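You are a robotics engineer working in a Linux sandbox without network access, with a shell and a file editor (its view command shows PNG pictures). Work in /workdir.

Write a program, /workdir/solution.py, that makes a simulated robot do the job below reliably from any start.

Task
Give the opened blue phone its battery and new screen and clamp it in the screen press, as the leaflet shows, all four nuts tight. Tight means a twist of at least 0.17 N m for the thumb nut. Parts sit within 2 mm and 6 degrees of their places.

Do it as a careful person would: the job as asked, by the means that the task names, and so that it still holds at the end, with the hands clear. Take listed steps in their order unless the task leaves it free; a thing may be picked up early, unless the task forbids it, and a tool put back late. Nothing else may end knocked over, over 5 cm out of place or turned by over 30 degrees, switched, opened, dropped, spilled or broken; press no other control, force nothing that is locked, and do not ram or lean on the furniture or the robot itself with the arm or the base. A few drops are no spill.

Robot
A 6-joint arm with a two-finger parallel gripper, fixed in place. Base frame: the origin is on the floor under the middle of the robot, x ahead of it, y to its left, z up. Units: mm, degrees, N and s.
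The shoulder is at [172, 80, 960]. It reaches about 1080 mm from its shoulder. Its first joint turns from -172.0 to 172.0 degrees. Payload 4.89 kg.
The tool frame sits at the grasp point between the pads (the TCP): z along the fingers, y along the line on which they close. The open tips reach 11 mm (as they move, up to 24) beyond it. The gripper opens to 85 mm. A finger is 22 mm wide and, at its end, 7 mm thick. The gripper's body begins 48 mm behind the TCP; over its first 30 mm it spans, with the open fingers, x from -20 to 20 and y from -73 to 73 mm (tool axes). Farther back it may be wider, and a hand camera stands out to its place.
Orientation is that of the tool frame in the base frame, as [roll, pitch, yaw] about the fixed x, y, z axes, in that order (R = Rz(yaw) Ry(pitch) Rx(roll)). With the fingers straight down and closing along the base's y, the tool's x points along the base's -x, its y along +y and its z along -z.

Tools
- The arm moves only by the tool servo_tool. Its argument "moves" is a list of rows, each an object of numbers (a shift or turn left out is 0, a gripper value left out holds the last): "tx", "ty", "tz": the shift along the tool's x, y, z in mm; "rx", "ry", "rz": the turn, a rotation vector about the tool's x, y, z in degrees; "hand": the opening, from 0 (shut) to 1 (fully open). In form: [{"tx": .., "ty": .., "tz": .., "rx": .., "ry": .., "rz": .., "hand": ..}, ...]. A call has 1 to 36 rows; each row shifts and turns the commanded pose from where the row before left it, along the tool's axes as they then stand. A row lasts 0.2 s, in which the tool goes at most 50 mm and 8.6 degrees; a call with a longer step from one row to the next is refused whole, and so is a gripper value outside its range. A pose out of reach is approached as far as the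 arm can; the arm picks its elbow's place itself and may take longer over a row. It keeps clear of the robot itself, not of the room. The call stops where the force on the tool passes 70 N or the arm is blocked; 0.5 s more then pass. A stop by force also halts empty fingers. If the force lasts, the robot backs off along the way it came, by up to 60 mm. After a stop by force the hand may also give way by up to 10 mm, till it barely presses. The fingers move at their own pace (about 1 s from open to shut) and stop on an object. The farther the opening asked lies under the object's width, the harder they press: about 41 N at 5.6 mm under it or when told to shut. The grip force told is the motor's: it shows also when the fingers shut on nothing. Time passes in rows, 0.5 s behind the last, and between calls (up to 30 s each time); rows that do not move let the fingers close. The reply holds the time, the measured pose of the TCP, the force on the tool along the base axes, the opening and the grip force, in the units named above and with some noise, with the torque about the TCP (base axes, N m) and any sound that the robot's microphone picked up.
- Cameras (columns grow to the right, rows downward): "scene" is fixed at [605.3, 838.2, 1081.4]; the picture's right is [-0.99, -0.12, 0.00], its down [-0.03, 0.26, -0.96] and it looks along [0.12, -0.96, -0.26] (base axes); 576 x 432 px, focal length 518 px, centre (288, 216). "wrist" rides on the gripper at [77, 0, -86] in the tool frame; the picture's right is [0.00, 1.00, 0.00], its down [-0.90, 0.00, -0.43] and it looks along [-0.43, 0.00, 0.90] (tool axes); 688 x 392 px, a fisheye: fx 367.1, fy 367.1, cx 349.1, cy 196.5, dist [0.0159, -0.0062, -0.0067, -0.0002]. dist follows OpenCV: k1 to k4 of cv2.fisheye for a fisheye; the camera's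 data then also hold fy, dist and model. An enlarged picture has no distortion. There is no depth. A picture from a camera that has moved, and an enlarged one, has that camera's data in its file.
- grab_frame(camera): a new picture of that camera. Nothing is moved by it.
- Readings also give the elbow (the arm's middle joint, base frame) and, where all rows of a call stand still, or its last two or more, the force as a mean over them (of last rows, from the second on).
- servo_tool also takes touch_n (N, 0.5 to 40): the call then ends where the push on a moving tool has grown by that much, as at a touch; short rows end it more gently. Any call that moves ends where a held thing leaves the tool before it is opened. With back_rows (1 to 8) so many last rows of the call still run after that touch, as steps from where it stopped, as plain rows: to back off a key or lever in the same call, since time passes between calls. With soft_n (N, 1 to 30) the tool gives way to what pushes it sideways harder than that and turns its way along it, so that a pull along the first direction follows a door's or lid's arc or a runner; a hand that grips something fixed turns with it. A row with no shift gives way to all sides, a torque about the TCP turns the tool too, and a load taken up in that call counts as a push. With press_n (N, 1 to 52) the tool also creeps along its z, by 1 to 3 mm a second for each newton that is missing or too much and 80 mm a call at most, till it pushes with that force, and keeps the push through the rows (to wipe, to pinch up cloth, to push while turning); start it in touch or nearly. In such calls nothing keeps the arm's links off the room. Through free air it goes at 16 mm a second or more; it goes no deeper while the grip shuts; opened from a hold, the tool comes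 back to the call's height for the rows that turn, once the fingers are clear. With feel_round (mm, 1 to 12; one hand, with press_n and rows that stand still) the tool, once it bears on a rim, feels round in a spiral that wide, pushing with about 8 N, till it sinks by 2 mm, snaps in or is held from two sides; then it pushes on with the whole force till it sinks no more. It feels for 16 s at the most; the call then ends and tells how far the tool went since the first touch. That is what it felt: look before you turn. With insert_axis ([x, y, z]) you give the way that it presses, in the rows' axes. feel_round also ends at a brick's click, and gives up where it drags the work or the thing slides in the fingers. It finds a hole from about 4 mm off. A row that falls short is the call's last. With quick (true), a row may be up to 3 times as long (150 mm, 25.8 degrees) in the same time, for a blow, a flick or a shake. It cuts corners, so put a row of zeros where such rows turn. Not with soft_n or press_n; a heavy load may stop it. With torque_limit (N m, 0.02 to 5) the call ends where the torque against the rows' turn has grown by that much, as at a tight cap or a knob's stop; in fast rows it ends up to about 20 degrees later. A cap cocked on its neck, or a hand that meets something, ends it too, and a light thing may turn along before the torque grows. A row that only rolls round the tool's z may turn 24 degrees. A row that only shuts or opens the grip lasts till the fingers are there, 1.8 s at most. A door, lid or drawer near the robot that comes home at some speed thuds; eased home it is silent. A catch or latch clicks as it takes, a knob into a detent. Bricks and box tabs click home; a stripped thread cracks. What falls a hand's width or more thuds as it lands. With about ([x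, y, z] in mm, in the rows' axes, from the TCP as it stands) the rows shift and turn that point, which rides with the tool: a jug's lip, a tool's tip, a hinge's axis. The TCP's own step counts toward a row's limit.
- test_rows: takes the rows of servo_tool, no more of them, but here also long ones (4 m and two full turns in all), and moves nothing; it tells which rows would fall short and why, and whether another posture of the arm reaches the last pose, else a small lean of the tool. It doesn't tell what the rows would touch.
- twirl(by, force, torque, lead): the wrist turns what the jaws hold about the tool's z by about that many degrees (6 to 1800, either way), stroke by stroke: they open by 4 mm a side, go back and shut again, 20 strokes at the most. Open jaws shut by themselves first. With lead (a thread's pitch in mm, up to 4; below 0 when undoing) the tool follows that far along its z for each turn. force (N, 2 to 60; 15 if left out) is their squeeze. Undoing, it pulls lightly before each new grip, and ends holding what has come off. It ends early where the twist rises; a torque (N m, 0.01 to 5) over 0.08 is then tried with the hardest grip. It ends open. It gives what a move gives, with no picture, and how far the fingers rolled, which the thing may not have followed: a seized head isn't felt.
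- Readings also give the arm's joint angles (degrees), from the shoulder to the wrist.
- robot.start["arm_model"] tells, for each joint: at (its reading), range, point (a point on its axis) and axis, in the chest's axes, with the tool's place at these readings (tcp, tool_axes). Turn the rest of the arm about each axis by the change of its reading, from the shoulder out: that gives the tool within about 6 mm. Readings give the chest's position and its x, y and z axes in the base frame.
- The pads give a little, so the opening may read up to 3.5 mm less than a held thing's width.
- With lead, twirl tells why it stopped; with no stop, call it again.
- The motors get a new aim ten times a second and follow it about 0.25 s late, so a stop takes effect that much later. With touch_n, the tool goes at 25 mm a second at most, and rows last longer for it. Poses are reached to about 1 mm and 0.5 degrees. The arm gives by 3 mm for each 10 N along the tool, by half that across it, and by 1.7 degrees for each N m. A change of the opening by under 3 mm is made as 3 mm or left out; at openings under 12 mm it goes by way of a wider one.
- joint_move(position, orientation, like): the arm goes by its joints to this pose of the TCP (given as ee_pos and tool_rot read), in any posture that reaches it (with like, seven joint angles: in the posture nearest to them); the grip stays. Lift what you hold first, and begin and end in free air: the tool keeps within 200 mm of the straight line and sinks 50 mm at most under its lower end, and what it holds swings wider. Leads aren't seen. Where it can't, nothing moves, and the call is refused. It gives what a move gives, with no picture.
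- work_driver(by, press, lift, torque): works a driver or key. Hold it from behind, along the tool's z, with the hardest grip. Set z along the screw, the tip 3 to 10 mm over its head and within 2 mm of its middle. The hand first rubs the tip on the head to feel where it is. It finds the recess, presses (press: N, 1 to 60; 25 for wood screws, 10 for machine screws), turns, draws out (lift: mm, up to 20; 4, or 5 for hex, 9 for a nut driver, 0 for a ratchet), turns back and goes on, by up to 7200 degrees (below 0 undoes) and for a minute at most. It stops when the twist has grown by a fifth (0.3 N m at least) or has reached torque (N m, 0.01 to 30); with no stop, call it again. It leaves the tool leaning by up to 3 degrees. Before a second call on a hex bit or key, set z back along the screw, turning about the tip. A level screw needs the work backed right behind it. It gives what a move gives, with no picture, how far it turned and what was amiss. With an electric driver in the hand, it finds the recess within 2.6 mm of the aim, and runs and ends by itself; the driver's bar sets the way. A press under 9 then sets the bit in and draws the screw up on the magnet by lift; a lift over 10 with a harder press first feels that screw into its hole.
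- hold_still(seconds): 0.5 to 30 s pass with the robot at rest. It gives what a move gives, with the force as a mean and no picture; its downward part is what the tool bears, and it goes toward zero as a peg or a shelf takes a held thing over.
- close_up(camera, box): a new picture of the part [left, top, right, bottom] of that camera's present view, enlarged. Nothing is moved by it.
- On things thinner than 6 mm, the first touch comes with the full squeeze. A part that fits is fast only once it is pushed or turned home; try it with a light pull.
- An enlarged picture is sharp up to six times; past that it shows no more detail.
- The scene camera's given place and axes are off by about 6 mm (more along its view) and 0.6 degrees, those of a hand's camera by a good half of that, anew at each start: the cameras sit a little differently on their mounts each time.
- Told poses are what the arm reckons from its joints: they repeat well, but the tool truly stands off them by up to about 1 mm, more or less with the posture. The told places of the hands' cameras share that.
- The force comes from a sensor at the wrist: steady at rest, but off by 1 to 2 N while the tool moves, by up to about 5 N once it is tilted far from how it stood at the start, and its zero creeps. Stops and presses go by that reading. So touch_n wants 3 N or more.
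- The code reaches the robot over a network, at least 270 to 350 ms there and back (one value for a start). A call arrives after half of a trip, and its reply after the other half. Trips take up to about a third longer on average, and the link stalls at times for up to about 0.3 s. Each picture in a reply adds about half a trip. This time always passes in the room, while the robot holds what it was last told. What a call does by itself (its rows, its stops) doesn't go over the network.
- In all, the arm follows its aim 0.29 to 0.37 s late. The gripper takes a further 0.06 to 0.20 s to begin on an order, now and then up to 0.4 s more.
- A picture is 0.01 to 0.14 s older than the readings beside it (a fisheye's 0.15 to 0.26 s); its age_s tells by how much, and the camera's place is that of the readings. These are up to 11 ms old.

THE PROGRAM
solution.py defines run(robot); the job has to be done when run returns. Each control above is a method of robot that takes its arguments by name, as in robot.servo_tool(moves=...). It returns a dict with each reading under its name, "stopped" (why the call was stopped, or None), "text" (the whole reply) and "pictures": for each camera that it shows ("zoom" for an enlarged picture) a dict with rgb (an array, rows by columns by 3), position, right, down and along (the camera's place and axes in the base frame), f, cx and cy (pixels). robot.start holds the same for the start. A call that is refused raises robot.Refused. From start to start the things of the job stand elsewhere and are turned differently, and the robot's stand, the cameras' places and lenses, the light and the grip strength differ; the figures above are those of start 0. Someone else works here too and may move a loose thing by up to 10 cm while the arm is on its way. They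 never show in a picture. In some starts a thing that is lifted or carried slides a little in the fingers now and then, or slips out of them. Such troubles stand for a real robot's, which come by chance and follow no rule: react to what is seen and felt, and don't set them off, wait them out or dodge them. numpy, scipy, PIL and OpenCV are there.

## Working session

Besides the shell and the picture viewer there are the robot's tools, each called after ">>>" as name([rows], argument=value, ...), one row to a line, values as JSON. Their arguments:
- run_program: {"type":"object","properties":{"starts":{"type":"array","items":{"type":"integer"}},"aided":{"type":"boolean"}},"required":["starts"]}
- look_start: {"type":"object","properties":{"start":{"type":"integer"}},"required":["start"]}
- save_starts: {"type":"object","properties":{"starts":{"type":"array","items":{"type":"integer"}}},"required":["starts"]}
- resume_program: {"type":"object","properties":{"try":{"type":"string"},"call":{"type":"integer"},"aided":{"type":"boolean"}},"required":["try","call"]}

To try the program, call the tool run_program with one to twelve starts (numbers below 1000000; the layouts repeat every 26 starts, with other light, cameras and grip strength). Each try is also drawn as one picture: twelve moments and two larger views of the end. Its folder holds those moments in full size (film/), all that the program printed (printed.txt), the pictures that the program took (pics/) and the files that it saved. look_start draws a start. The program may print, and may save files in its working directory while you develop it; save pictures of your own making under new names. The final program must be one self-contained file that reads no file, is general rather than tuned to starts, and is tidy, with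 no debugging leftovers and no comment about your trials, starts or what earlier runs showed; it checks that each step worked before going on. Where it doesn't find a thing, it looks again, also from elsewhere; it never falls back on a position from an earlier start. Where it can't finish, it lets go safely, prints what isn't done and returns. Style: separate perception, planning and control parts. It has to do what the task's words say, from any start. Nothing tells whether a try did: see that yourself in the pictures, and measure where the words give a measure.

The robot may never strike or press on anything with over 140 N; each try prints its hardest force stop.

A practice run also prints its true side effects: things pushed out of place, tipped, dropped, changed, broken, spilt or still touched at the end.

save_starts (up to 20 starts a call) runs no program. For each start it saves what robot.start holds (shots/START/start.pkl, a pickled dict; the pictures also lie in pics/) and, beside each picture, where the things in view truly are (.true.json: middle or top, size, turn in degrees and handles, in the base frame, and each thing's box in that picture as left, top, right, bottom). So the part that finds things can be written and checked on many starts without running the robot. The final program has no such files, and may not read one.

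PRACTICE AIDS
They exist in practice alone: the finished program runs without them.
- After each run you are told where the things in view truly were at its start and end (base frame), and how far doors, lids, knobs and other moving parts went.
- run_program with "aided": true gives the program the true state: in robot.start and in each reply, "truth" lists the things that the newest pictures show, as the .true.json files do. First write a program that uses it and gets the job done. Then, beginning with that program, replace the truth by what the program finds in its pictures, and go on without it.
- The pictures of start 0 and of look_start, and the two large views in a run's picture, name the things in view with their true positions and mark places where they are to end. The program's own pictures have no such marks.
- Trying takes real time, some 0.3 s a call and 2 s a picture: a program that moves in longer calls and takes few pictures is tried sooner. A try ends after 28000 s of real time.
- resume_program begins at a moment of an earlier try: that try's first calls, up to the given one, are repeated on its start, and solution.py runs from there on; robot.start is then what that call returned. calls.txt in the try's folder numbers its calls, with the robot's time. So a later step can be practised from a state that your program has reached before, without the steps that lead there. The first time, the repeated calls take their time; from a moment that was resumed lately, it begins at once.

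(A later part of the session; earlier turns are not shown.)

```bash
cd /workdir && cat src/5a_planning.py src/6_control.py
```

```text
# ======================================================================================
# Planning
# ======================================================================================

APPROACH = 28.0     # how far the hand comes in along its fingers to a part that lies awkwardly


@dataclass(eq=False)
class Thing:
    kind: Kind
    pose: Pose
    fitted: bool = False    # it has been put into the press
    score: float = 1.0      # how sure its sighting was
    steady: bool = False    # it stands as it was laid out or set down

    @property
    def middle(self):
        return self.pose(self.kind.centre)

    @property
    def solid(self):
        return self.kind.solid.at(self.pose)


class Scene:
    """What is known of the bench."""

    def __init__(self, base):
        self.base = Thing(BASE, base, True)
        self.mat = base.p[2] - BASE.height
        self.things = [self.base]
        self.outline = None     # round the part of the mat on which things were laid out
        self.board = NOTHING
        self.taken = NOTHING    # room on the mat that is not free, though no part is known to stand there
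        self.tried = []         # hand poses at which an awkward part was reached for

    def lay_out(self, loose):
        """Note where things stand at first."""
        self.things += loose
        self.outline = cv2.convexHull(np.float32(self.solids().corners()[:, :2]))
        for screen, battery in itertools.product(self.loose(SCREEN), self.loose(BATTERY)):
            along = screen.pose.p - battery.pose.p
            self.board = BOARD.at(Pose.flat(*screen.pose.p[:2], self.mat, math.degrees(math.atan2(*along[1::-1]))))

    def restock(self, loose):
        """Replace what was known of the loose things."""
        for thing in loose:
            thing.steady = any(old.steady and length(old.pose.p - thing.pose.p) < 4 for old in self.loose(thing.kind))
        self.things = self.fitted + loose

    def inside(self, point):
        """How far a point lies inside the work area; negative outside."""
        return cv2.pointPolygonTest(self.outline, (float(point[0]), float(point[1])), True)

    def airspace(self, reach):
        """The outline round the work area and the robot."""
        return cv2.convexHull(np.vstack([self.outline, np.float32([[reach.origin[:2]]])]))

    @property
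    def fitted(self):
        return [thing for thing in self.things if thing.fitted]

    def wanted(self):
        """How many parts of each kind have yet to go in."""
        return Counter(step.kind for step in LEAFLET) - Counter(thing.kind for thing in self.fitted)

    def on_press(self, thing):
        return bool((np.abs(self.base.pose.inv()(thing.pose.p)[:2]) < [62, 92]).all())

    def solids(self, *but):
        return sum((thing.solid for thing in self.things if thing not in but), self.board)

    @property
    def fixed(self):
        return sum((thing.solid for thing in self.fitted), self.board)

    def loose(self, kind):
        return [thing for thing in self.things if thing.kind is kind and not thing.fitted]

    def move_base(self, pose):
        """The base has been seen anew; what sits on it goes along."""
        shift = pose @ self.base.pose.inv()
        for thing in self.things:
            if thing.fitted:
                thing.pose = pose if thing is self.base else shift @ thing.pose

    def host(self, step):
        return next(t for t in self.things if t.fitted and t.kind is (BASE if step.ledge is None else PHONE))

    def seat(self, step):
        return self.host(step).pose @ step.seat

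    def nearest_seat(self, step, pose):
        """The seat, turned the way that is most like the pose."""
        return min(alike(step.kind, self.seat(step)), key=lambda seat: abs(wrap(seat.yaw - pose.yaw)))

    def sits(self, step, pose):
        """Whether a part at this pose is in its seat, as far as the camera can tell."""
        off = self.nearest_seat(step, pose).inv() @ pose
        highest_corner = abs(off.p[2]) + np.abs(off.R[2, :2]) @ step.kind.halves[:2]
        square = abs(off.yaw) < 3 or not step.kind.period
        return length(off.p[:2]) < 1.8 and highest_corner < 2.4 and off.tilt < 6 and square

    def top(self, *but):
        return self.solids(*but).corners()[:, 2].max()

    @property
    def floor(self):
        return Boxes.of((-3000, 3000, -3000, 3000, self.mat - 200, self.mat - 4))


class Reach:
    """The arm's kinematics in closed form: which poses it can take."""

    ROLL_LIMIT = 172.5

    def __init__(self, start):
        model = start["arm_model"]
        points, axes = np.array(model["point"]) + start["chest position"], np.array(model["axis"])
        tcp = np.array(model["tcp"]) + start["chest position"]
        self.origin = points[0]
        self.span = sum(length(np.cross(points[b] - points[a], axes[1])) for a, b in ((1, 3), (3, 4)))
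        self.hand = float((tcp - points[5]) @ axes[6])
        centre = tcp - self.hand * axes[6]
        self.side = float((centre - self.origin) @ axes[1])
        self.wrist = float((points[5] - centre) @ axes[5])

    def joints(self, pose):
        """The first joint's angle, and the middles of the two wrist housings, the hand's first."""
        centre = pose.p - self.hand * pose.R[:, 2]
        radius, azimuth = self.polar(centre)
        swing = azimuth - math.degrees(math.asin(min(1, self.side / radius)))
        wrist_axis = np.cross(heading(swing + 90), pose.R[:, 2])
        return swing, centre, centre + self.wrist * wrist_axis / length(wrist_axis)

    def solve(self, pose):
        """The first joint's angle, the arm's length to spare, and the last joint's angle."""
        swing, centre, forearm = self.joints(pose)
        spare = self.span - length(np.cross(forearm - self.origin, heading(swing + 90)))
        x, y, _ = (forearm - centre) / self.wrist @ pose.R
        return swing, spare, math.degrees(math.atan2(-y, x))

    def allows(self, pose, spare=4.0):
        _, left, roll = self.solve(pose)
        return left >= spare and abs(roll) <= self.ROLL_LIMIT

    def polar(self, point):
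        x, y = point[:2] - self.origin[:2]
        return math.hypot(x, y), math.degrees(math.atan2(y, x))

    def point(self, radius, azimuth, z):
        return self.origin * [1, 1, 0] + radius * heading(azimuth) + z * UP

    def within(self, pose, spare=3.0):
        """The pose, drawn towards the robot as far as it has to be."""
        inward = -heading(self.polar(pose.p)[1])
        for _ in range(5):
            pose = pose.moved(inward * max(0.0, spare - self.solve(pose)[1]))
        return pose

    def unwound(self, pose):
        """Spin and lean, the spin counted so that the last joint does not pass its stop."""
        swing, _, roll = self.solve(pose)
        spin, lean = spin_and_lean(pose)
        return swing - roll + wrap(spin - swing + roll), lean

    def path(self, start, goal, stride, swing=8.0):
        """Evenly spaced poses after start, up to goal."""
        (spin0, lean0), (spin1, lean1) = self.unwound(start), self.unwound(goal)
        turning = abs(spin1 - spin0) + length(lean1 - lean0)
        n = max(1, math.ceil(max(length(goal.p - start.p) / stride, turning / swing)))
        return [self.within(hand_pose(start.p + (goal.p - start.p) * t, spin0 + (spin1 - spin0) * t,
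                                      lean0 + (lean1 - lean0) * t), 1.0) for t in np.arange(1, n + 1) / n]


@dataclass
class Grasp:
    tool: Pose       # in the part's frame
    width: float
    bite: float
    cost: float
    slack: float = 8.0      # how much wider than the part the fingers come down
    aside: float = 0.0      # how far off centre they come down, along the closing line
    skew: float = 0.0       # how far off square they come down, where the last joint can turn no further
    awkward: bool = False   # the part may swing in the fingers

    def arrival(self, pose):
        """The hand's pose before it shuts on a part at this pose."""
        return pose @ Pose.flat(0, 0, 0, self.skew) @ self.tool @ Pose((0, self.aside, 0))

    @property
    def opening(self):
        return self.width + self.slack + 0.45 * abs(self.skew)


def grasps(kind, leans, offsets=(0.0,)):
    """The ways to take a part: from either end, leaning about the closing line, deep or by its top edges."""
    ways = [(spin, kind.width, kind.bite, 0.0) for spin in ((90, -90) if kind.period else range(0, 360, 15))]
    if kind is STOP:
        ways += [(spin, 70.0, kind.bite, 8.0) for spin in (0, 180)]
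    elif kind.height == 8:
        ways += [(spin, kind.width, 3.0, 25.0) for spin in (90, -90)]
    for (spin, width, bite, cost), lean, offset in itertools.product(ways, leans, offsets):
        tool = hand_pose(offset * heading(spin), spin, (0, lean, 0))
        depth = tips_of(tool, width) + bite + (0.5 if lean else 0.0)
        cost += abs(lean) + abs(offset) / 3 + 1.5 * max(0, -lean - 12)     # a backward lean lowers the camera
        yield Grasp(Pose(tool.p - tool.R[:, 2] * tip_reach(width) * [1, 1, 0] - UP * depth, tool.R), width, bite, cost)


def whole_hand(tool, opening):
    return (hand_solid(opening) + CAMERA_BODY.grown(5)).at(tool)


def backed(tool):
    return tool.moved(-APPROACH * tool.R[:, 2])


def hand_clearance(tool, opening, obstacles, slanting=False):
    """How near the hand comes to obstacles on its way to this pose: straight down, or at last along its fingers."""
    back = backed(tool).p - tool.p
    way = (0 * UP, back / 2, back, back + 15 * UP, back + 40 * UP) if slanting else (0 * UP, 15 * UP)
    hand = whole_hand(tool, opening)
    return min(hand.at(Pose(shift)).gap(obstacles, 6.0) for shift in way)


def roomiest(grasp, pose, obstacles, slanting=False):
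    """The grasp with the opening and the side step that suit the neighbours, and its clearance."""
    options = []
    for slack, aside in ((8, 0), (6, 0), (6, 1.5), (6, -1.5), (4, 0), (4, 0.8), (4, -0.8)):
        trial = replace(grasp, slack=slack, aside=aside)
        room = hand_clearance(trial.arrival(pose), trial.opening, obstacles, slanting)
        options.append((trial, min(room, slack / 2 - abs(aside))))
        if room >= 4:
            break
    return max(options, key=lambda option: option[1])


def alike(kind, pose):
    """The poses that cannot be told from this one."""
    return [pose @ Pose.flat(0, 0, 0, yaw) for yaw in np.arange(0, 360, kind.period or 30)]


def tips_of(tool, opening):
    """The height of the lowest point of the fingertips."""
    return tool([0, 0, tip_reach(opening)])[2] - 8.0 * abs(tool.R[2, 0])


def letting_go(scene, step, tool, width):
    """The hand's pose for a seat; over a seat in the phone it has to stay higher, and the part falls the rest."""
    if step.ledge is None:
        return tool
    return tool.raised(max(0.0, scene.host(step).pose.p[2] + step.ledge + 0.5 - tips_of(tool, width)))


def can_deliver(scene, reach, thing, end, width, margin=0.0):
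    """Whether the hand can come down to this pose and open there; a negative margin forgives small errors."""
    obstacles = scene.solids(thing).grown([margin, margin, min(margin, 0.0)]) + scene.floor
    return (reach.allows(end, 3.5 + margin) and reach.allows(end.raised(25), 1.5 + margin)
            and hand_clearance(end, width + 4, obstacles) > 0)


def plan_transfer(scene, reach, thing, origin, goals, choices, step=None):
    """The best grasp among the choices, and the goal, for taking a thing to one of the goals; or None."""
    options = []
    for grasp in choices:
        roll = reach.solve(origin @ grasp.tool)[2]
        if thing.kind.period == 360:
            grasp = replace(grasp, skew=math.copysign(max(0.0, abs(roll) - reach.ROLL_LIMIT + 1), roll))
        start = grasp.arrival(origin)
        if reach.allows(start, 6.0) and reach.allows(start.raised(25)):
            grasp, room = roomiest(grasp, origin, scene.solids(thing) + scene.floor)
            cost = grasp.cost + 12 * max(0.0, 2.5 - room) ** 2 + abs(roll) / 60 + 3 * abs(grasp.skew)
            if room > -1:
                options += [(cost + extra + risk + abs(reach.solve(goal @ grasp.tool)[2]) / 60, grasp, goal, margin)
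                            for goal, extra in goals for margin, risk in ((2.0, 0), (0.5, 10))]
    for _, grasp, goal, margin in sorted(options, key=lambda option: option[0]):
        end = letting_go(scene, step, goal @ grasp.tool, grasp.width) if step else goal @ grasp.tool
        if can_deliver(scene, reach, thing, end, grasp.width, margin):
            return grasp, goal
    return None


def plan_fitting(scene, reach, thing, step, origin=None):
    """A grasp that takes the thing straight to its seat; leaning only if the seat is too far for an upright hand."""
    kind, seat = thing.kind, scene.seat(step)
    offsets = (0, -12, 12) if kind.width > 50 else (0, -5, 5, -15, 15) if kind is BATTERY else (0,)
    upright = reach.solve(hand_pose(seat.p + UP * 40, 0))[1] > 3
    choices = grasps(kind, (0,) if upright or kind is NUT else range(-16, 17, 4), offsets)
    goals = [(pose, 0.0) for pose in alike(kind, seat)]
    return plan_transfer(scene, reach, thing, origin or thing.pose, goals, choices, step)


def plan_parking(scene, reach, thing, step):
    """A grasp, leaning if need be, that takes the thing to a free place within easy reach."""
    offsets = (0, -22, 22) if thing.kind.period and thing.kind is not STOP else (0,)
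    choices = grasps(thing.kind, range(-40, 41, 4), offsets)
    places = (place for place in itertools.islice(parking_places(scene, reach, thing), 150)
              if plan_fitting(scene, reach, thing, step, place[0]))
    return plan_transfer(scene, reach, thing, thing.pose, list(itertools.islice(places, 12)), choices)


def open_spots(scene, reach, near):
    """Points of the mat within easy reach and well inside the work area."""
    _, azimuth = reach.polar(near)
    spots = (reach.point(radius, azimuth + swing, scene.mat)
             for radius, swing in itertools.product(range(600, 890, 20), np.arange(-50, 50, 1.5)))
    return [spot for spot in spots if scene.inside(spot) > 25]


def search_grid(scene, near):
    """Points from which the whole work area is searched, the nearest first."""
    (x, y), size, angle = cv2.minAreaRect(scene.outline)
    steps = (np.linspace(-side / 2, side / 2, math.ceil(side / 160) + 1) for side in size)
    points = Pose.flat(x, y, scene.mat, angle)([(*xy, 0) for xy in itertools.product(*steps)])
    return sorted((point for point in points if scene.inside(point) > -70), key=lambda point: length(point - near))


def has_room(scene, thing, pose):
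    """Whether a part at this pose would be free for the fingers."""
    margin = [24, 12 if thing.kind.period and pose.level else 24, 24 * (not pose.level)]
    return thing.kind.solid.grown(margin).at(pose).gap(scene.solids(thing) + scene.taken, 1.0) > 0


def parking_places(scene, reach, thing):
    """Free poses on the mat within easy reach, among the other things, each with a cost."""
    _, azimuth = reach.polar(thing.pose.p)
    places = [(length(spot - thing.pose.p) / 15 + abs(twist) / 8,
               Pose.flat(*spot + UP * thing.kind.height, thing.pose.yaw + reach.polar(spot)[1] - azimuth + twist))
              for spot in open_spots(scene, reach, thing.pose.p)
              for twist in ((0, -35, 35, -70, 70) if thing.kind.period else (0,))]
    return ((pose, cost) for cost, pose in sorted(places, key=lambda place: place[0]) if has_room(scene, thing, pose))


def plan_hooking(scene, reach, thing):
    """A path for the shut fingertips that swings one end of a long, far thing towards the robot; or None."""
    _, azimuth = reach.polar(thing.pose.p)
    if scene.on_press(thing) or reach.solve(hand_pose(thing.pose.p + UP * 40, 0))[1] > 20:
        return None
    half = np.abs(thing.kind.solid.corners()).max(0)
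    outward = math.copysign(1, thing.pose.R[:, 0] @ heading(azimuth))
    others = scene.solids(thing)
    options = []
    for end, lean, spin in itertools.product((-1, 1), range(-16, 49, 4), (0, 170, 190)):
        R = hand_pose(UP, azimuth + spin, (0, lean, 0)).R
        for behind in range(4, 40):
            tips = thing.pose([outward * (half[0] + behind), end * 0.7 * half[1], -0.55 * thing.kind.height])
            start = Pose(tips + UP * 8.0 * abs(R[2, 0]) - R[:, 2] * tip_reach(0), R)
            if hand_clearance(start, 0, thing.solid) > 1.5:
                break
        if reach.allows(start, 6.0) and hand_clearance(start, 0, others + scene.floor) > 1:
            pivot = thing.pose([0, -end * 0.5 * half[1], 0])
            swings = [Pose(pivot) @ Pose.flat(0, 0, 0, end * outward * a) @ Pose(-pivot) for a in range(0, 71, 5)]
            path = [Pose(swing(start.p), R) for swing in swings]
            blocked = sum(thing.solid.at(swing).gap(others) < 2 or hand_clearance(pose, 0, others) < 2
                          for swing, pose in zip(swings[::2], path[::2]))
            if all(reach.allows(pose) for pose in path):
                nearer = end * thing.pose.R[:, 1] @ heading(azimuth)
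                options.append((abs(lean) + 15 * blocked + 60 * nearer, path, swings[-3] @ thing.pose))
    return min(options, key=lambda option: option[0])[1:] if options else None


# ======================================================================================
# Control
# ======================================================================================


class Trouble(Exception):
    """A step did not go as planned."""


class Arm:
    """Moves the hand to poses in the base frame, by rows relative to its commanded pose."""

    def __init__(self, robot):
        self.robot = robot
        self.reach = Reach(robot.start)
        self.note(robot.start)
        self.aim = self.pose
        self.holding = None     # the width of what is in the fingers

    def note(self, reply):
        self.pose = Pose(reply["ee_pos"], Rotation.from_euler("xyz", reply["tool_rot"], degrees=True).as_matrix())
        self.opening, self.squeeze = reply["grip_width"], reply["gripper_force"]
        self.force, self.twist = np.array(reply["contact_force"]), reply["ft_torque"][2]
        return reply

    def send(self, rows, **options):
        try:
            return self.note(self.robot.servo_tool(moves=rows, **options))
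        except self.robot.Refused as refusal:
            self.aim = self.pose
            raise Trouble(f"a move was refused: {refusal}") from refusal

    def follow(self, poses, rest=1, opening=None, **options):
        """Run through the poses; returns why the arm stopped short, or None."""
        poses = poses + poses[-1:] * rest
        for first in range(0, len(poses), 36):
            rows = []
            for pose in poses[first:first + 36]:
                step, self.aim = self.aim.inv() @ pose, pose
                rows.append(dict(zip(("tx", "ty", "tz", "rx", "ry", "rz"), map(float, [*step.p, *turn_of(step.R)]))))
            if opening is not None:
                rows[0]["hand"] = min(1.0, opening / FULL_OPENING)
            reply = self.send(rows, **options)
            stopped = reply["stopped"] or ("out of reach" if "out of reach" in reply["text"] else None)
            if stopped:
                self.aim = self.pose
                break
        if self.holding and not self.has(self.holding):
            self.holding = None
            raise Trouble("the part slipped out of the fingers")
        if not stopped and length(self.force) < 5:
            off = self.aim.inv() @ self.pose
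            self.aim = self.aim.nudged((0.3 if length(off.p) < 1.2 else 0.7) * np.r_[off.p, turn_of(off.R)])
        return stopped

    def route(self, goals, stride):
        stops = [self.aim, *goals]
        return [pose for a, b in zip(stops, stops[1:]) for pose in self.reach.path(a, b, stride)]

    def move(self, *goals, opening=None):
        """Go through free air by way of the goals."""
        stopped = self.follow(self.route(goals, 30.0 if self.holding else 45.0), opening=opening)
        if stopped:
            raise Trouble(f"the arm stopped on its way ({stopped})")

    def travel(self, goal, height, opening=None):
        """Rise to the height, cross over, and come down to the goal."""
        goal = self.reach.within(goal)
        ends = [self.reach.within(pose.raised(max(0.0, height - pose.p[2]))) for pose in (self.aim, goal)]
        (spin0, lean0), (spin1, lean1) = (self.reach.unwound(pose) for pose in ends)
        if length(lean1 - lean0) > 8 or length(lean0) > 20 and abs(spin1 - spin0) > 90:
            ends[1:1] = [self.reach.within(hand_pose(pose.p, spin)) for pose, spin in zip(ends, (spin0, spin1))]
        if opening is not None and self.aim.p[2] < height - 5:
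            self.move(ends.pop(0))
        self.move(*ends, goal, opening=opening)

    def settle(self, goal, shift, twist):
        """Come to the goal within these errors; as small steps are ignored, each try begins by backing off."""
        for _ in range(12):
            off = goal.inv() @ self.pose
            if (np.abs(off.p) <= shift).all() and abs(turn_of(off.R)[2]) <= twist or length(self.force) > 6:
                return
            self.move(goal.raised(2.5), goal.raised(2.5), goal)

    def feel_along(self, goals, force):
        """Go gently by way of the goals; returns whether something was met."""
        return self.follow(self.route(goals, 2.5), rest=0, touch_n=force) is not None

    def roll(self, angle, end, pace=22.0, **options):
        """Turn about the tool's own axis, clockwise from above, while the TCP goes to `end`."""
        n = max(1, math.ceil(abs(angle) / pace))
        return self.follow([self.aim.moved((end - self.aim.p) * share).nudged((0, 0, 0, 0, 0, angle * share))
                            for share in np.arange(1, n + 1) / n], rest=0, **options)

    def jaws(self, opening):
        self.holding = None
        self.send([{"hand": float(np.clip(opening / FULL_OPENING, 0, 1))}])

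    def grip(self, width, under=FULL_OPENING):
        """Shut on a thing of this width, asking for so much less; returns whether it is between the fingers."""
        self.jaws(width - under)
        self.holding = width if self.has(width) else None
        return self.has(width)

    def has(self, width):
        return self.squeeze > 6 and max(width - 5, 0.4 * width) < self.opening < width + 1.5


class Eye:
    """The wrist camera."""

    def __init__(self, arm):
        self.arm = arm
        self.lens = arm.robot.start["pictures"]["wrist"]
        told = arm.pose.inv() @ Pose(self.lens["position"], self.axes(self.lens))
        self.told_turn, self.mount = told.R, told

    @staticmethod
    def axes(picture):
        return Rotation.from_matrix(np.column_stack([picture[k] for k in ("right", "down", "along")])).as_matrix()

    def view(self, picture):
        tool = Pose(self.arm.pose.p, self.axes(picture) @ self.told_turn.T)
        return View(picture, tool, self.arm.opening, self.mount)

    def look(self, points=None, margin=8):
        """A whole picture, or an enlarged one of the part of it that holds the points."""
        if points is None:
            return self.view(self.arm.robot.grab_frame(camera="wrist")["pictures"]["wrist"])
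        size = np.array(self.lens["rgb"].shape[1::-1])
        uv = np.clip(View(self.lens, self.arm.pose, 0, self.mount).project(points), 0, size)
        half = np.maximum(np.ptp(uv, axis=0) / 2 + margin, 58)
        middle = (uv.min(0) + uv.max(0)) / 2
        box = np.clip([middle - half, middle + half], 0, size).astype(int)
        return self.view(self.arm.robot.close_up(camera="wrist", box=box.ravel().tolist())["pictures"]["zoom"])
```

```bash
cd /workdir && ls runs/031_start39 | head -30; grep -n -E "screen|gripped|TROUBLE|met" runs/031_start39/log.txt | cut -c1-260 | head -80
```

```text
calls.txt
film
film.png
fits.pkl
loc020.pkl
loc023.pkl
loc042.pkl
loc048.pkl
loc059.pkl
loc073.pkl
loc078.pkl
loc081.pkl
loc095.pkl
loc098.pkl
loc126.pkl
loc140.pkl
loc149.pkl
loc154.pkl
loc168.pkl
loc171.pkl
loc180.pkl
loc185.pkl
loc194.pkl
loc199.pkl
loc207.pkl
loc210.pkl
loc218.pkl
loc221.pkl
loc246.pkl
loc262.pkl
7:[60s] stock [('clamp bar', 0.96, array([ 662., -464.,  752.])), ('thumb nut', 0.95, array([ 600., -492.,  756.])), ('clamp bar', 0.94, array([ 875., -362.,  752.])), ('thick pad', 0.93, array([832., -76., 750.])), ('thumb nut', 0.88, array([ 819., -532.,  75
12:[104s] gripped 15.9 23.1 [-0.4  0.1  0.4]
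14:[107s] TROUBLE Trouble('the part slipped out of the fingers')
15:[129s] stock [('clamp bar', 0.96, array([ 663., -464.,  752.])), ('thumb nut', 0.94, array([ 601., -492.,  756.])), ('clamp bar', 0.94, array([ 875., -362.,  752.])), ('thick pad', 0.93, array([832., -76., 750.])), ('thumb nut', 0.86, array([ 778., -396.,  
21:[202s] gripped 15.9 23.0 [0.1 0.8 1.3]
29:[255s] gripped 15.9 22.5 [-0.4  0.3  0.3]
43:[292s] gripped 15.9 22.7 [-0.4  0.3  0.1]
57:[329s] gripped 56.7 14.0 [-0.6  0.2  1.2]
59:[332s] TROUBLE Trouble('the part slipped out of the fingers')
60:[353s] stock [('clamp bar', 0.96, array([ 663., -464.,  752.])), ('thumb nut', 0.96, array([ 601., -492.,  756.])), ('clamp bar', 0.96, array([ 875., -362.,  752.])), ('new screen', 0.86, array([660.,  50., 757.])), ('thumb nut', 0.85, array([ 779., -397., 
63:[392s] stock [('thick pad', 1.12, array([ 824., -123.,  758.])), ('clamp bar', 0.96, array([ 663., -464.,  752.])), ('thumb nut', 0.96, array([ 601., -492.,  756.])), ('clamp bar', 0.96, array([ 875., -362.,  752.])), ('new screen', 0.86, array([660.,  50.,
78:[435s] met <-0.20 -0.62 -3.96 r 0.1 0.0 yaw -0.25> [0.2 0.6 1.4]
79:[438s] gripped 50.1 0.0 [-0.7 -0.8  1.5]
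80:[442s] TROUBLE Trouble('the thick pad is not between the fingers')
81:[463s] stock [('thick pad', 0.96, array([844., -76., 750.])), ('clamp bar', 0.95, array([ 663., -464.,  752.])), ('thumb nut', 0.95, array([ 600., -491.,  756.])), ('clamp bar', 0.93, array([ 875., -362.,  752.])), ('new screen', 0.86, array([660.,  50., 75
95:[527s] gripped 56.4 14.0 [-0.9  1.2  1.3]
109:[569s] gripped 57.3 22.1 [0.  0.1 0.4]
111:[574s] TROUBLE Trouble('the part slipped out of the fingers')
112:[595s] stock [('clamp bar', 0.96, array([ 662., -464.,  752.])), ('thumb nut', 0.96, array([ 600., -492.,  756.])), ('clamp bar', 0.94, array([ 875., -362.,  752.])), ('thumb nut', 0.88, array([ 778., -396.,  756.])), ('new screen', 0.86, array([660.,  50.
115:[632s] stock [('opened phone', 1.02, array([ 828., -139.,  783.])), ('clamp bar', 0.96, array([ 662., -464.,  752.])), ('thumb nut', 0.96, array([ 600., -492.,  756.])), ('clamp bar', 0.94, array([ 875., -362.,  752.])), ('thumb nut', 0.88, array([ 778., -
125:[680s] gripped 57.9 22.7 [-0.1  0.6  1.6]
133:[732s] gripped 57.3 22.5 [-0.3 -0.2  0.2]
148:[770s] gripped 36.0 17.5 [-0.6  0.1 -0.4]
150:[776s] TROUBLE Trouble('the part slipped out of the fingers')
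151:[797s] stock [('clamp bar', 0.96, array([ 663., -463.,  752.])), ('thumb nut', 0.96, array([ 601., -492.,  756.])), ('clamp bar', 0.94, array([ 875., -362.,  752.])), ('thumb nut', 0.86, array([ 778., -396.,  756.])), ('new screen', 0.86, array([660.,  50.
154:[832s] stock [('clamp bar', 0.96, array([ 663., -463.,  752.])), ('thumb nut', 0.96, array([ 601., -492.,  756.])), ('clamp bar', 0.94, array([ 875., -362.,  752.])), ('flat battery', 0.9, array([ 803., -193.,  777.])), ('thumb nut', 0.86, array([ 778., -3
159:[873s] gripped 35.7 17.7 [-0.1 -0.2 -0.5]
175:[901s] v108 see new screen <660.91 50.40 756.82 r -0.0 -0.0 yaw -95.32> 0.94 <-0.09 0.42 -0.08 r 0.0 0.0 yaw 0.00>
177:[901s] plan fit new screen (-89.99999999999999, array([0., 0., 0.])) [ 0.    0.   17.96] 8 0
178:[912s] v109 see new screen <660.97 50.22 756.76 r -0.0 -0.0 yaw -95.33> 0.91 <0.17 0.07 -0.06 r 0.0 0.0 yaw -0.01>
179:[923s] gripped 48.9 0.3 [-0.7 -0.1  6.9]
180:[923s] TROUBLE Trouble('the new screen is not between the fingers')
181:[948s] stock [('thumb nut', 0.96, array([ 601., -492.,  756.])), ('clamp bar', 0.95, array([ 663., -464.,  752.])), ('clamp bar', 0.93, array([ 875., -362.,  752.])), ('thumb nut', 0.88, array([ 819., -531.,  756.])), ('thumb nut', 0.88, array([ 779., -396
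187:[971s] v117 see new screen <661.72 47.14 756.75 r -0.0 -0.0 yaw -96.30> 0.95 <0.06 0.56 -0.15 r 0.0 0.0 yaw 0.08>
189:[971s] plan fit new screen (-89.99999999999999, array([0., 0., 0.])) [ 0.    0.   17.96] 8 0
190:[982s] v118 see new screen <661.81 47.19 756.67 r -0.0 -0.0 yaw -96.30> 0.91 <-0.06 0.09 -0.08 r 0.0 0.0 yaw -0.00>
192:[992s] gripped 48.9 0.1 [0.4 0.8 0.4]
193:[992s] TROUBLE Trouble('the new screen is not between the fingers')
194:[1016s] stock [('clamp bar', 0.96, array([ 663., -463.,  752.])), ('clamp bar', 0.93, array([ 875., -362.,  752.])), ('thumb nut', 0.93, array([ 601., -491.,  756.])), ('thumb nut', 0.9, array([ 779., -396.,  756.])), ('thumb nut', 0.88, array([ 819., -531
200:[1054s] located new screen [661.15  56.91 762.4 ] 35 [(0.79, <661.79 57.03 756.54 r -0.0 -0.0 yaw -92.02>, 0), (0.79, <661.79 57.03 756.54 r -0.0 -0.0 yaw -92.02>, 0)]
202:[1054s] plan park new screen (89.99999999999999, array([0., 0., 0.])) [ 0.    0.   17.96] 8 0 <799.76 -14.06 744.90 r -0.0 -0.0 yaw -98.52>
203:[1066s] v129 see new screen <662.38 56.83 756.74 r -0.0 -0.0 yaw -92.01> 0.94 <0.18 0.60 0.20 r 0.0 0.0 yaw 0.01>
204:[1071s] gripped 53.7 17.7 [-0.7  0.6  0. ]
205:[1074s] v130 see new screen <799.56 -14.00 825.86 r -0.1 -0.2 yaw -98.46> 0.91 <-0.08 -0.03 -0.08 r 0.0 -0.1 yaw 0.02>
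208:[1086s] v131 see new screen <799.11 -13.19 744.71 r -0.0 -0.0 yaw -98.51> 0.95 <-0.77 -0.78 -0.19 r 0.0 0.0 yaw 0.01>
210:[1086s] plan fit new screen (-89.99999999999999, array([0., 0., 0.])) [ 0.    0.   17.96] 8 0
211:[1097s] v132 see new screen <799.17 -13.12 744.65 r -0.0 -0.0 yaw -98.51> 0.92 <-0.08 0.05 -0.06 r 0.0 0.0 yaw 0.00>
213:[1107s] gripped 48.0 0.0 [-0.7 -0.8  1.5]
214:[1107s] TROUBLE Trouble('the new screen is not between the fingers')
215:[1132s] stock [('thumb nut', 0.97, array([ 601., -492.,  756.])), ('clamp bar', 0.96, array([ 663., -464.,  752.])), ('clamp bar', 0.94, array([ 875., -362.,  752.])), ('thumb nut', 0.87, array([ 778., -396.,  756.])), ('thumb nut', 0.85, array([ 820., -53
221:[1170s] located new screen [797.14  -7.31 762.4 ] 35 [(1.02, <799.17 -7.21 744.90 r -0.0 -0.0 yaw -98.06>, 0), (0.88, <799.13 -7.20 744.90 r 0.0 0.0 yaw 81.94>, 0)]
223:[1170s] plan fit new screen (-89.99999999999999, array([0., 0., 0.])) [ 0.    0.   17.96] 8 0
224:[1181s] v143 see new screen <799.16 -7.29 744.73 r -0.0 -0.0 yaw -98.05> 0.92 <0.08 0.01 -0.17 r 0.0 0.0 yaw 0.01>
225:[1191s] gripped 49.2 0.1 [ 0.4 -0.2  4.7]
226:[1191s] TROUBLE Trouble('the new screen is not between the fingers')
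227:[1216s] stock [('clamp bar', 0.96, array([ 663., -464.,  752.])), ('thumb nut', 0.95, array([ 601., -492.,  756.])), ('clamp bar', 0.93, array([ 875., -362.,  752.])), ('thumb nut', 0.83, array([ 779., -397.,  756.])), ('thumb nut', 0.81, array([ 819., -53
228:[1247s] located new screen [799.17  -7.21 762.4 ] 110 [(0.98, <799.16 -7.03 744.90 r -0.0 -0.0 yaw -97.86>, 0), (0.97, <799.16 -7.03 744.90 r -0.0 -0.0 yaw -97.86>, 0)]
230:[1247s] stock [('new screen', 1.1, array([799.,  -7., 745.])), ('clamp bar', 0.96, array([ 663., -464.,  752.])), ('thumb nut', 0.95, array([ 601., -492.,  756.])), ('clamp bar', 0.93, array([ 875., -362.,  752.])), ('thumb nut', 0.83, array([ 779., -397.,
236:[1274s] located new screen [799.16  -7.03 762.4 ] 35 [(1.01, <799.15 -7.08 744.90 r -0.0 -0.0 yaw -97.87>, 0), (1.01, <799.15 -7.08 744.90 r -0.0 -0.0 yaw -97.87>, 0)]
238:[1274s] plan park new screen (89.99999999999999, array([0., 0., 0.])) [ 0.    0.   17.96] 8 0 <799.77 -13.55 744.90 r -0.0 -0.0 yaw -98.37>
239:[1287s] v157 see new screen <799.66 -7.22 744.90 r -0.0 -0.0 yaw -97.85> 0.96 <0.06 0.53 0.00 r 0.0 0.0 yaw 0.02>
240:[1293s] gripped 53.7 17.9 [-0.6  0.1 -0.5]
241:[1296s] v158 see new screen <799.51 -13.59 825.92 r 0.0 -0.0 yaw -98.67> 0.92 <-0.00 0.13 -0.28 r 0.0 0.0 yaw -0.08>
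244:[1307s] v159 see new screen <799.35 -13.79 744.58 r -0.0 -0.0 yaw -98.20> 0.94 <0.30 -0.38 -0.32 r 0.0 0.0 yaw 0.17>
246:[1307s] plan fit new screen (-89.99999999999999, array([0., 0., 0.])) [ 0.    0.   17.96] 8 0
247:[1318s] v160 see new screen <799.18 -13.54 744.70 r -0.0 -0.0 yaw -98.18> 0.91 <-0.22 -0.21 0.12 r 0.0 0.0 yaw 0.02>
248:[1328s] gripped 53.7 17.7 [-0.7  0.5  1.9]
249:[1332s] INJECT 4 new screen 13 [ 804.5 -135.4  843.9]
250:[1332s] TROUBLE Trouble('the part slipped out of the fingers')
251:[1355s] stock [('thumb nut', 0.97, array([ 600., -492.,  756.])), ('clamp bar', 0.95, array([ 662., -464.,  752.])), ('clamp bar', 0.92, array([ 875., -362.,  752.])), ('thumb nut', 0.87, array([ 820., -531.,  756.])), ('thumb nut', 0.86, array([ 778., -39
257:[1391s] located new screen [799.83 -92.51 762.4 ] 35 [(1.0, <802.95 -91.73 752.75 r -7.3 1.0 yaw -32.06>, 7), (1.0, <802.95 -91.72 752.77 r -7.3 1.0 yaw -32.05>, 7)]
260:[1391s] plan rescue new screen w 54.0 bite 5.5 slack 8 (-122.05561009994207, array([-1.02,  0.  ,  0.  ])) (0.0, array([ 0. ,  7.2, -0. ])) <797.56 -58.68 744.90 r -0.0 -0.0 yaw 90.00> 0
261:[1407s] gripped 53.7 18.1 [-0.5  0.7 -0.5]
265:[1442s] located new screen [797.56 -58.68 762.4 ] 35 [(1.0, <798.05 -58.16 744.90 r 0.0 0.0 yaw 89.84>, 0), (1.0, <798.05 -58.16 744.90 r 0.0 0.0 yaw 89.84>, 0)]
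267:[1442s] plan fit new screen (-89.99999999999999, array([0., 0., 0.])) [ 0.    0.   17.96] 8 0
268:[1454s] v174 see new screen <798.16 -58.23 744.73 r 0.0 0.0 yaw 89.84> 0.95 <-0.07 -0.11 -0.17 r 0.0 0.0 yaw -0.01>
269:[1461s] gripped 53.7 17.9 [-0.7  0.5 -0.9]
270:[1462s] INJECT 5 new screen 2 [799.3 -85.  844.2]
271:[1462s] TROUBLE Trouble('the part slipped out of the fingers')
272:[1483s] stock [('thumb nut', 0.98, array([ 601., -492.,  756.])), ('clamp bar', 0.98, array([ 663., -464.,  752.])), ('clamp bar', 0.94, array([ 875., -362.,  752.])), ('thumb nut', 0.85, array([ 778., -396.,  756.])), ('thumb nut', 0.83, array([ 819., -53
```

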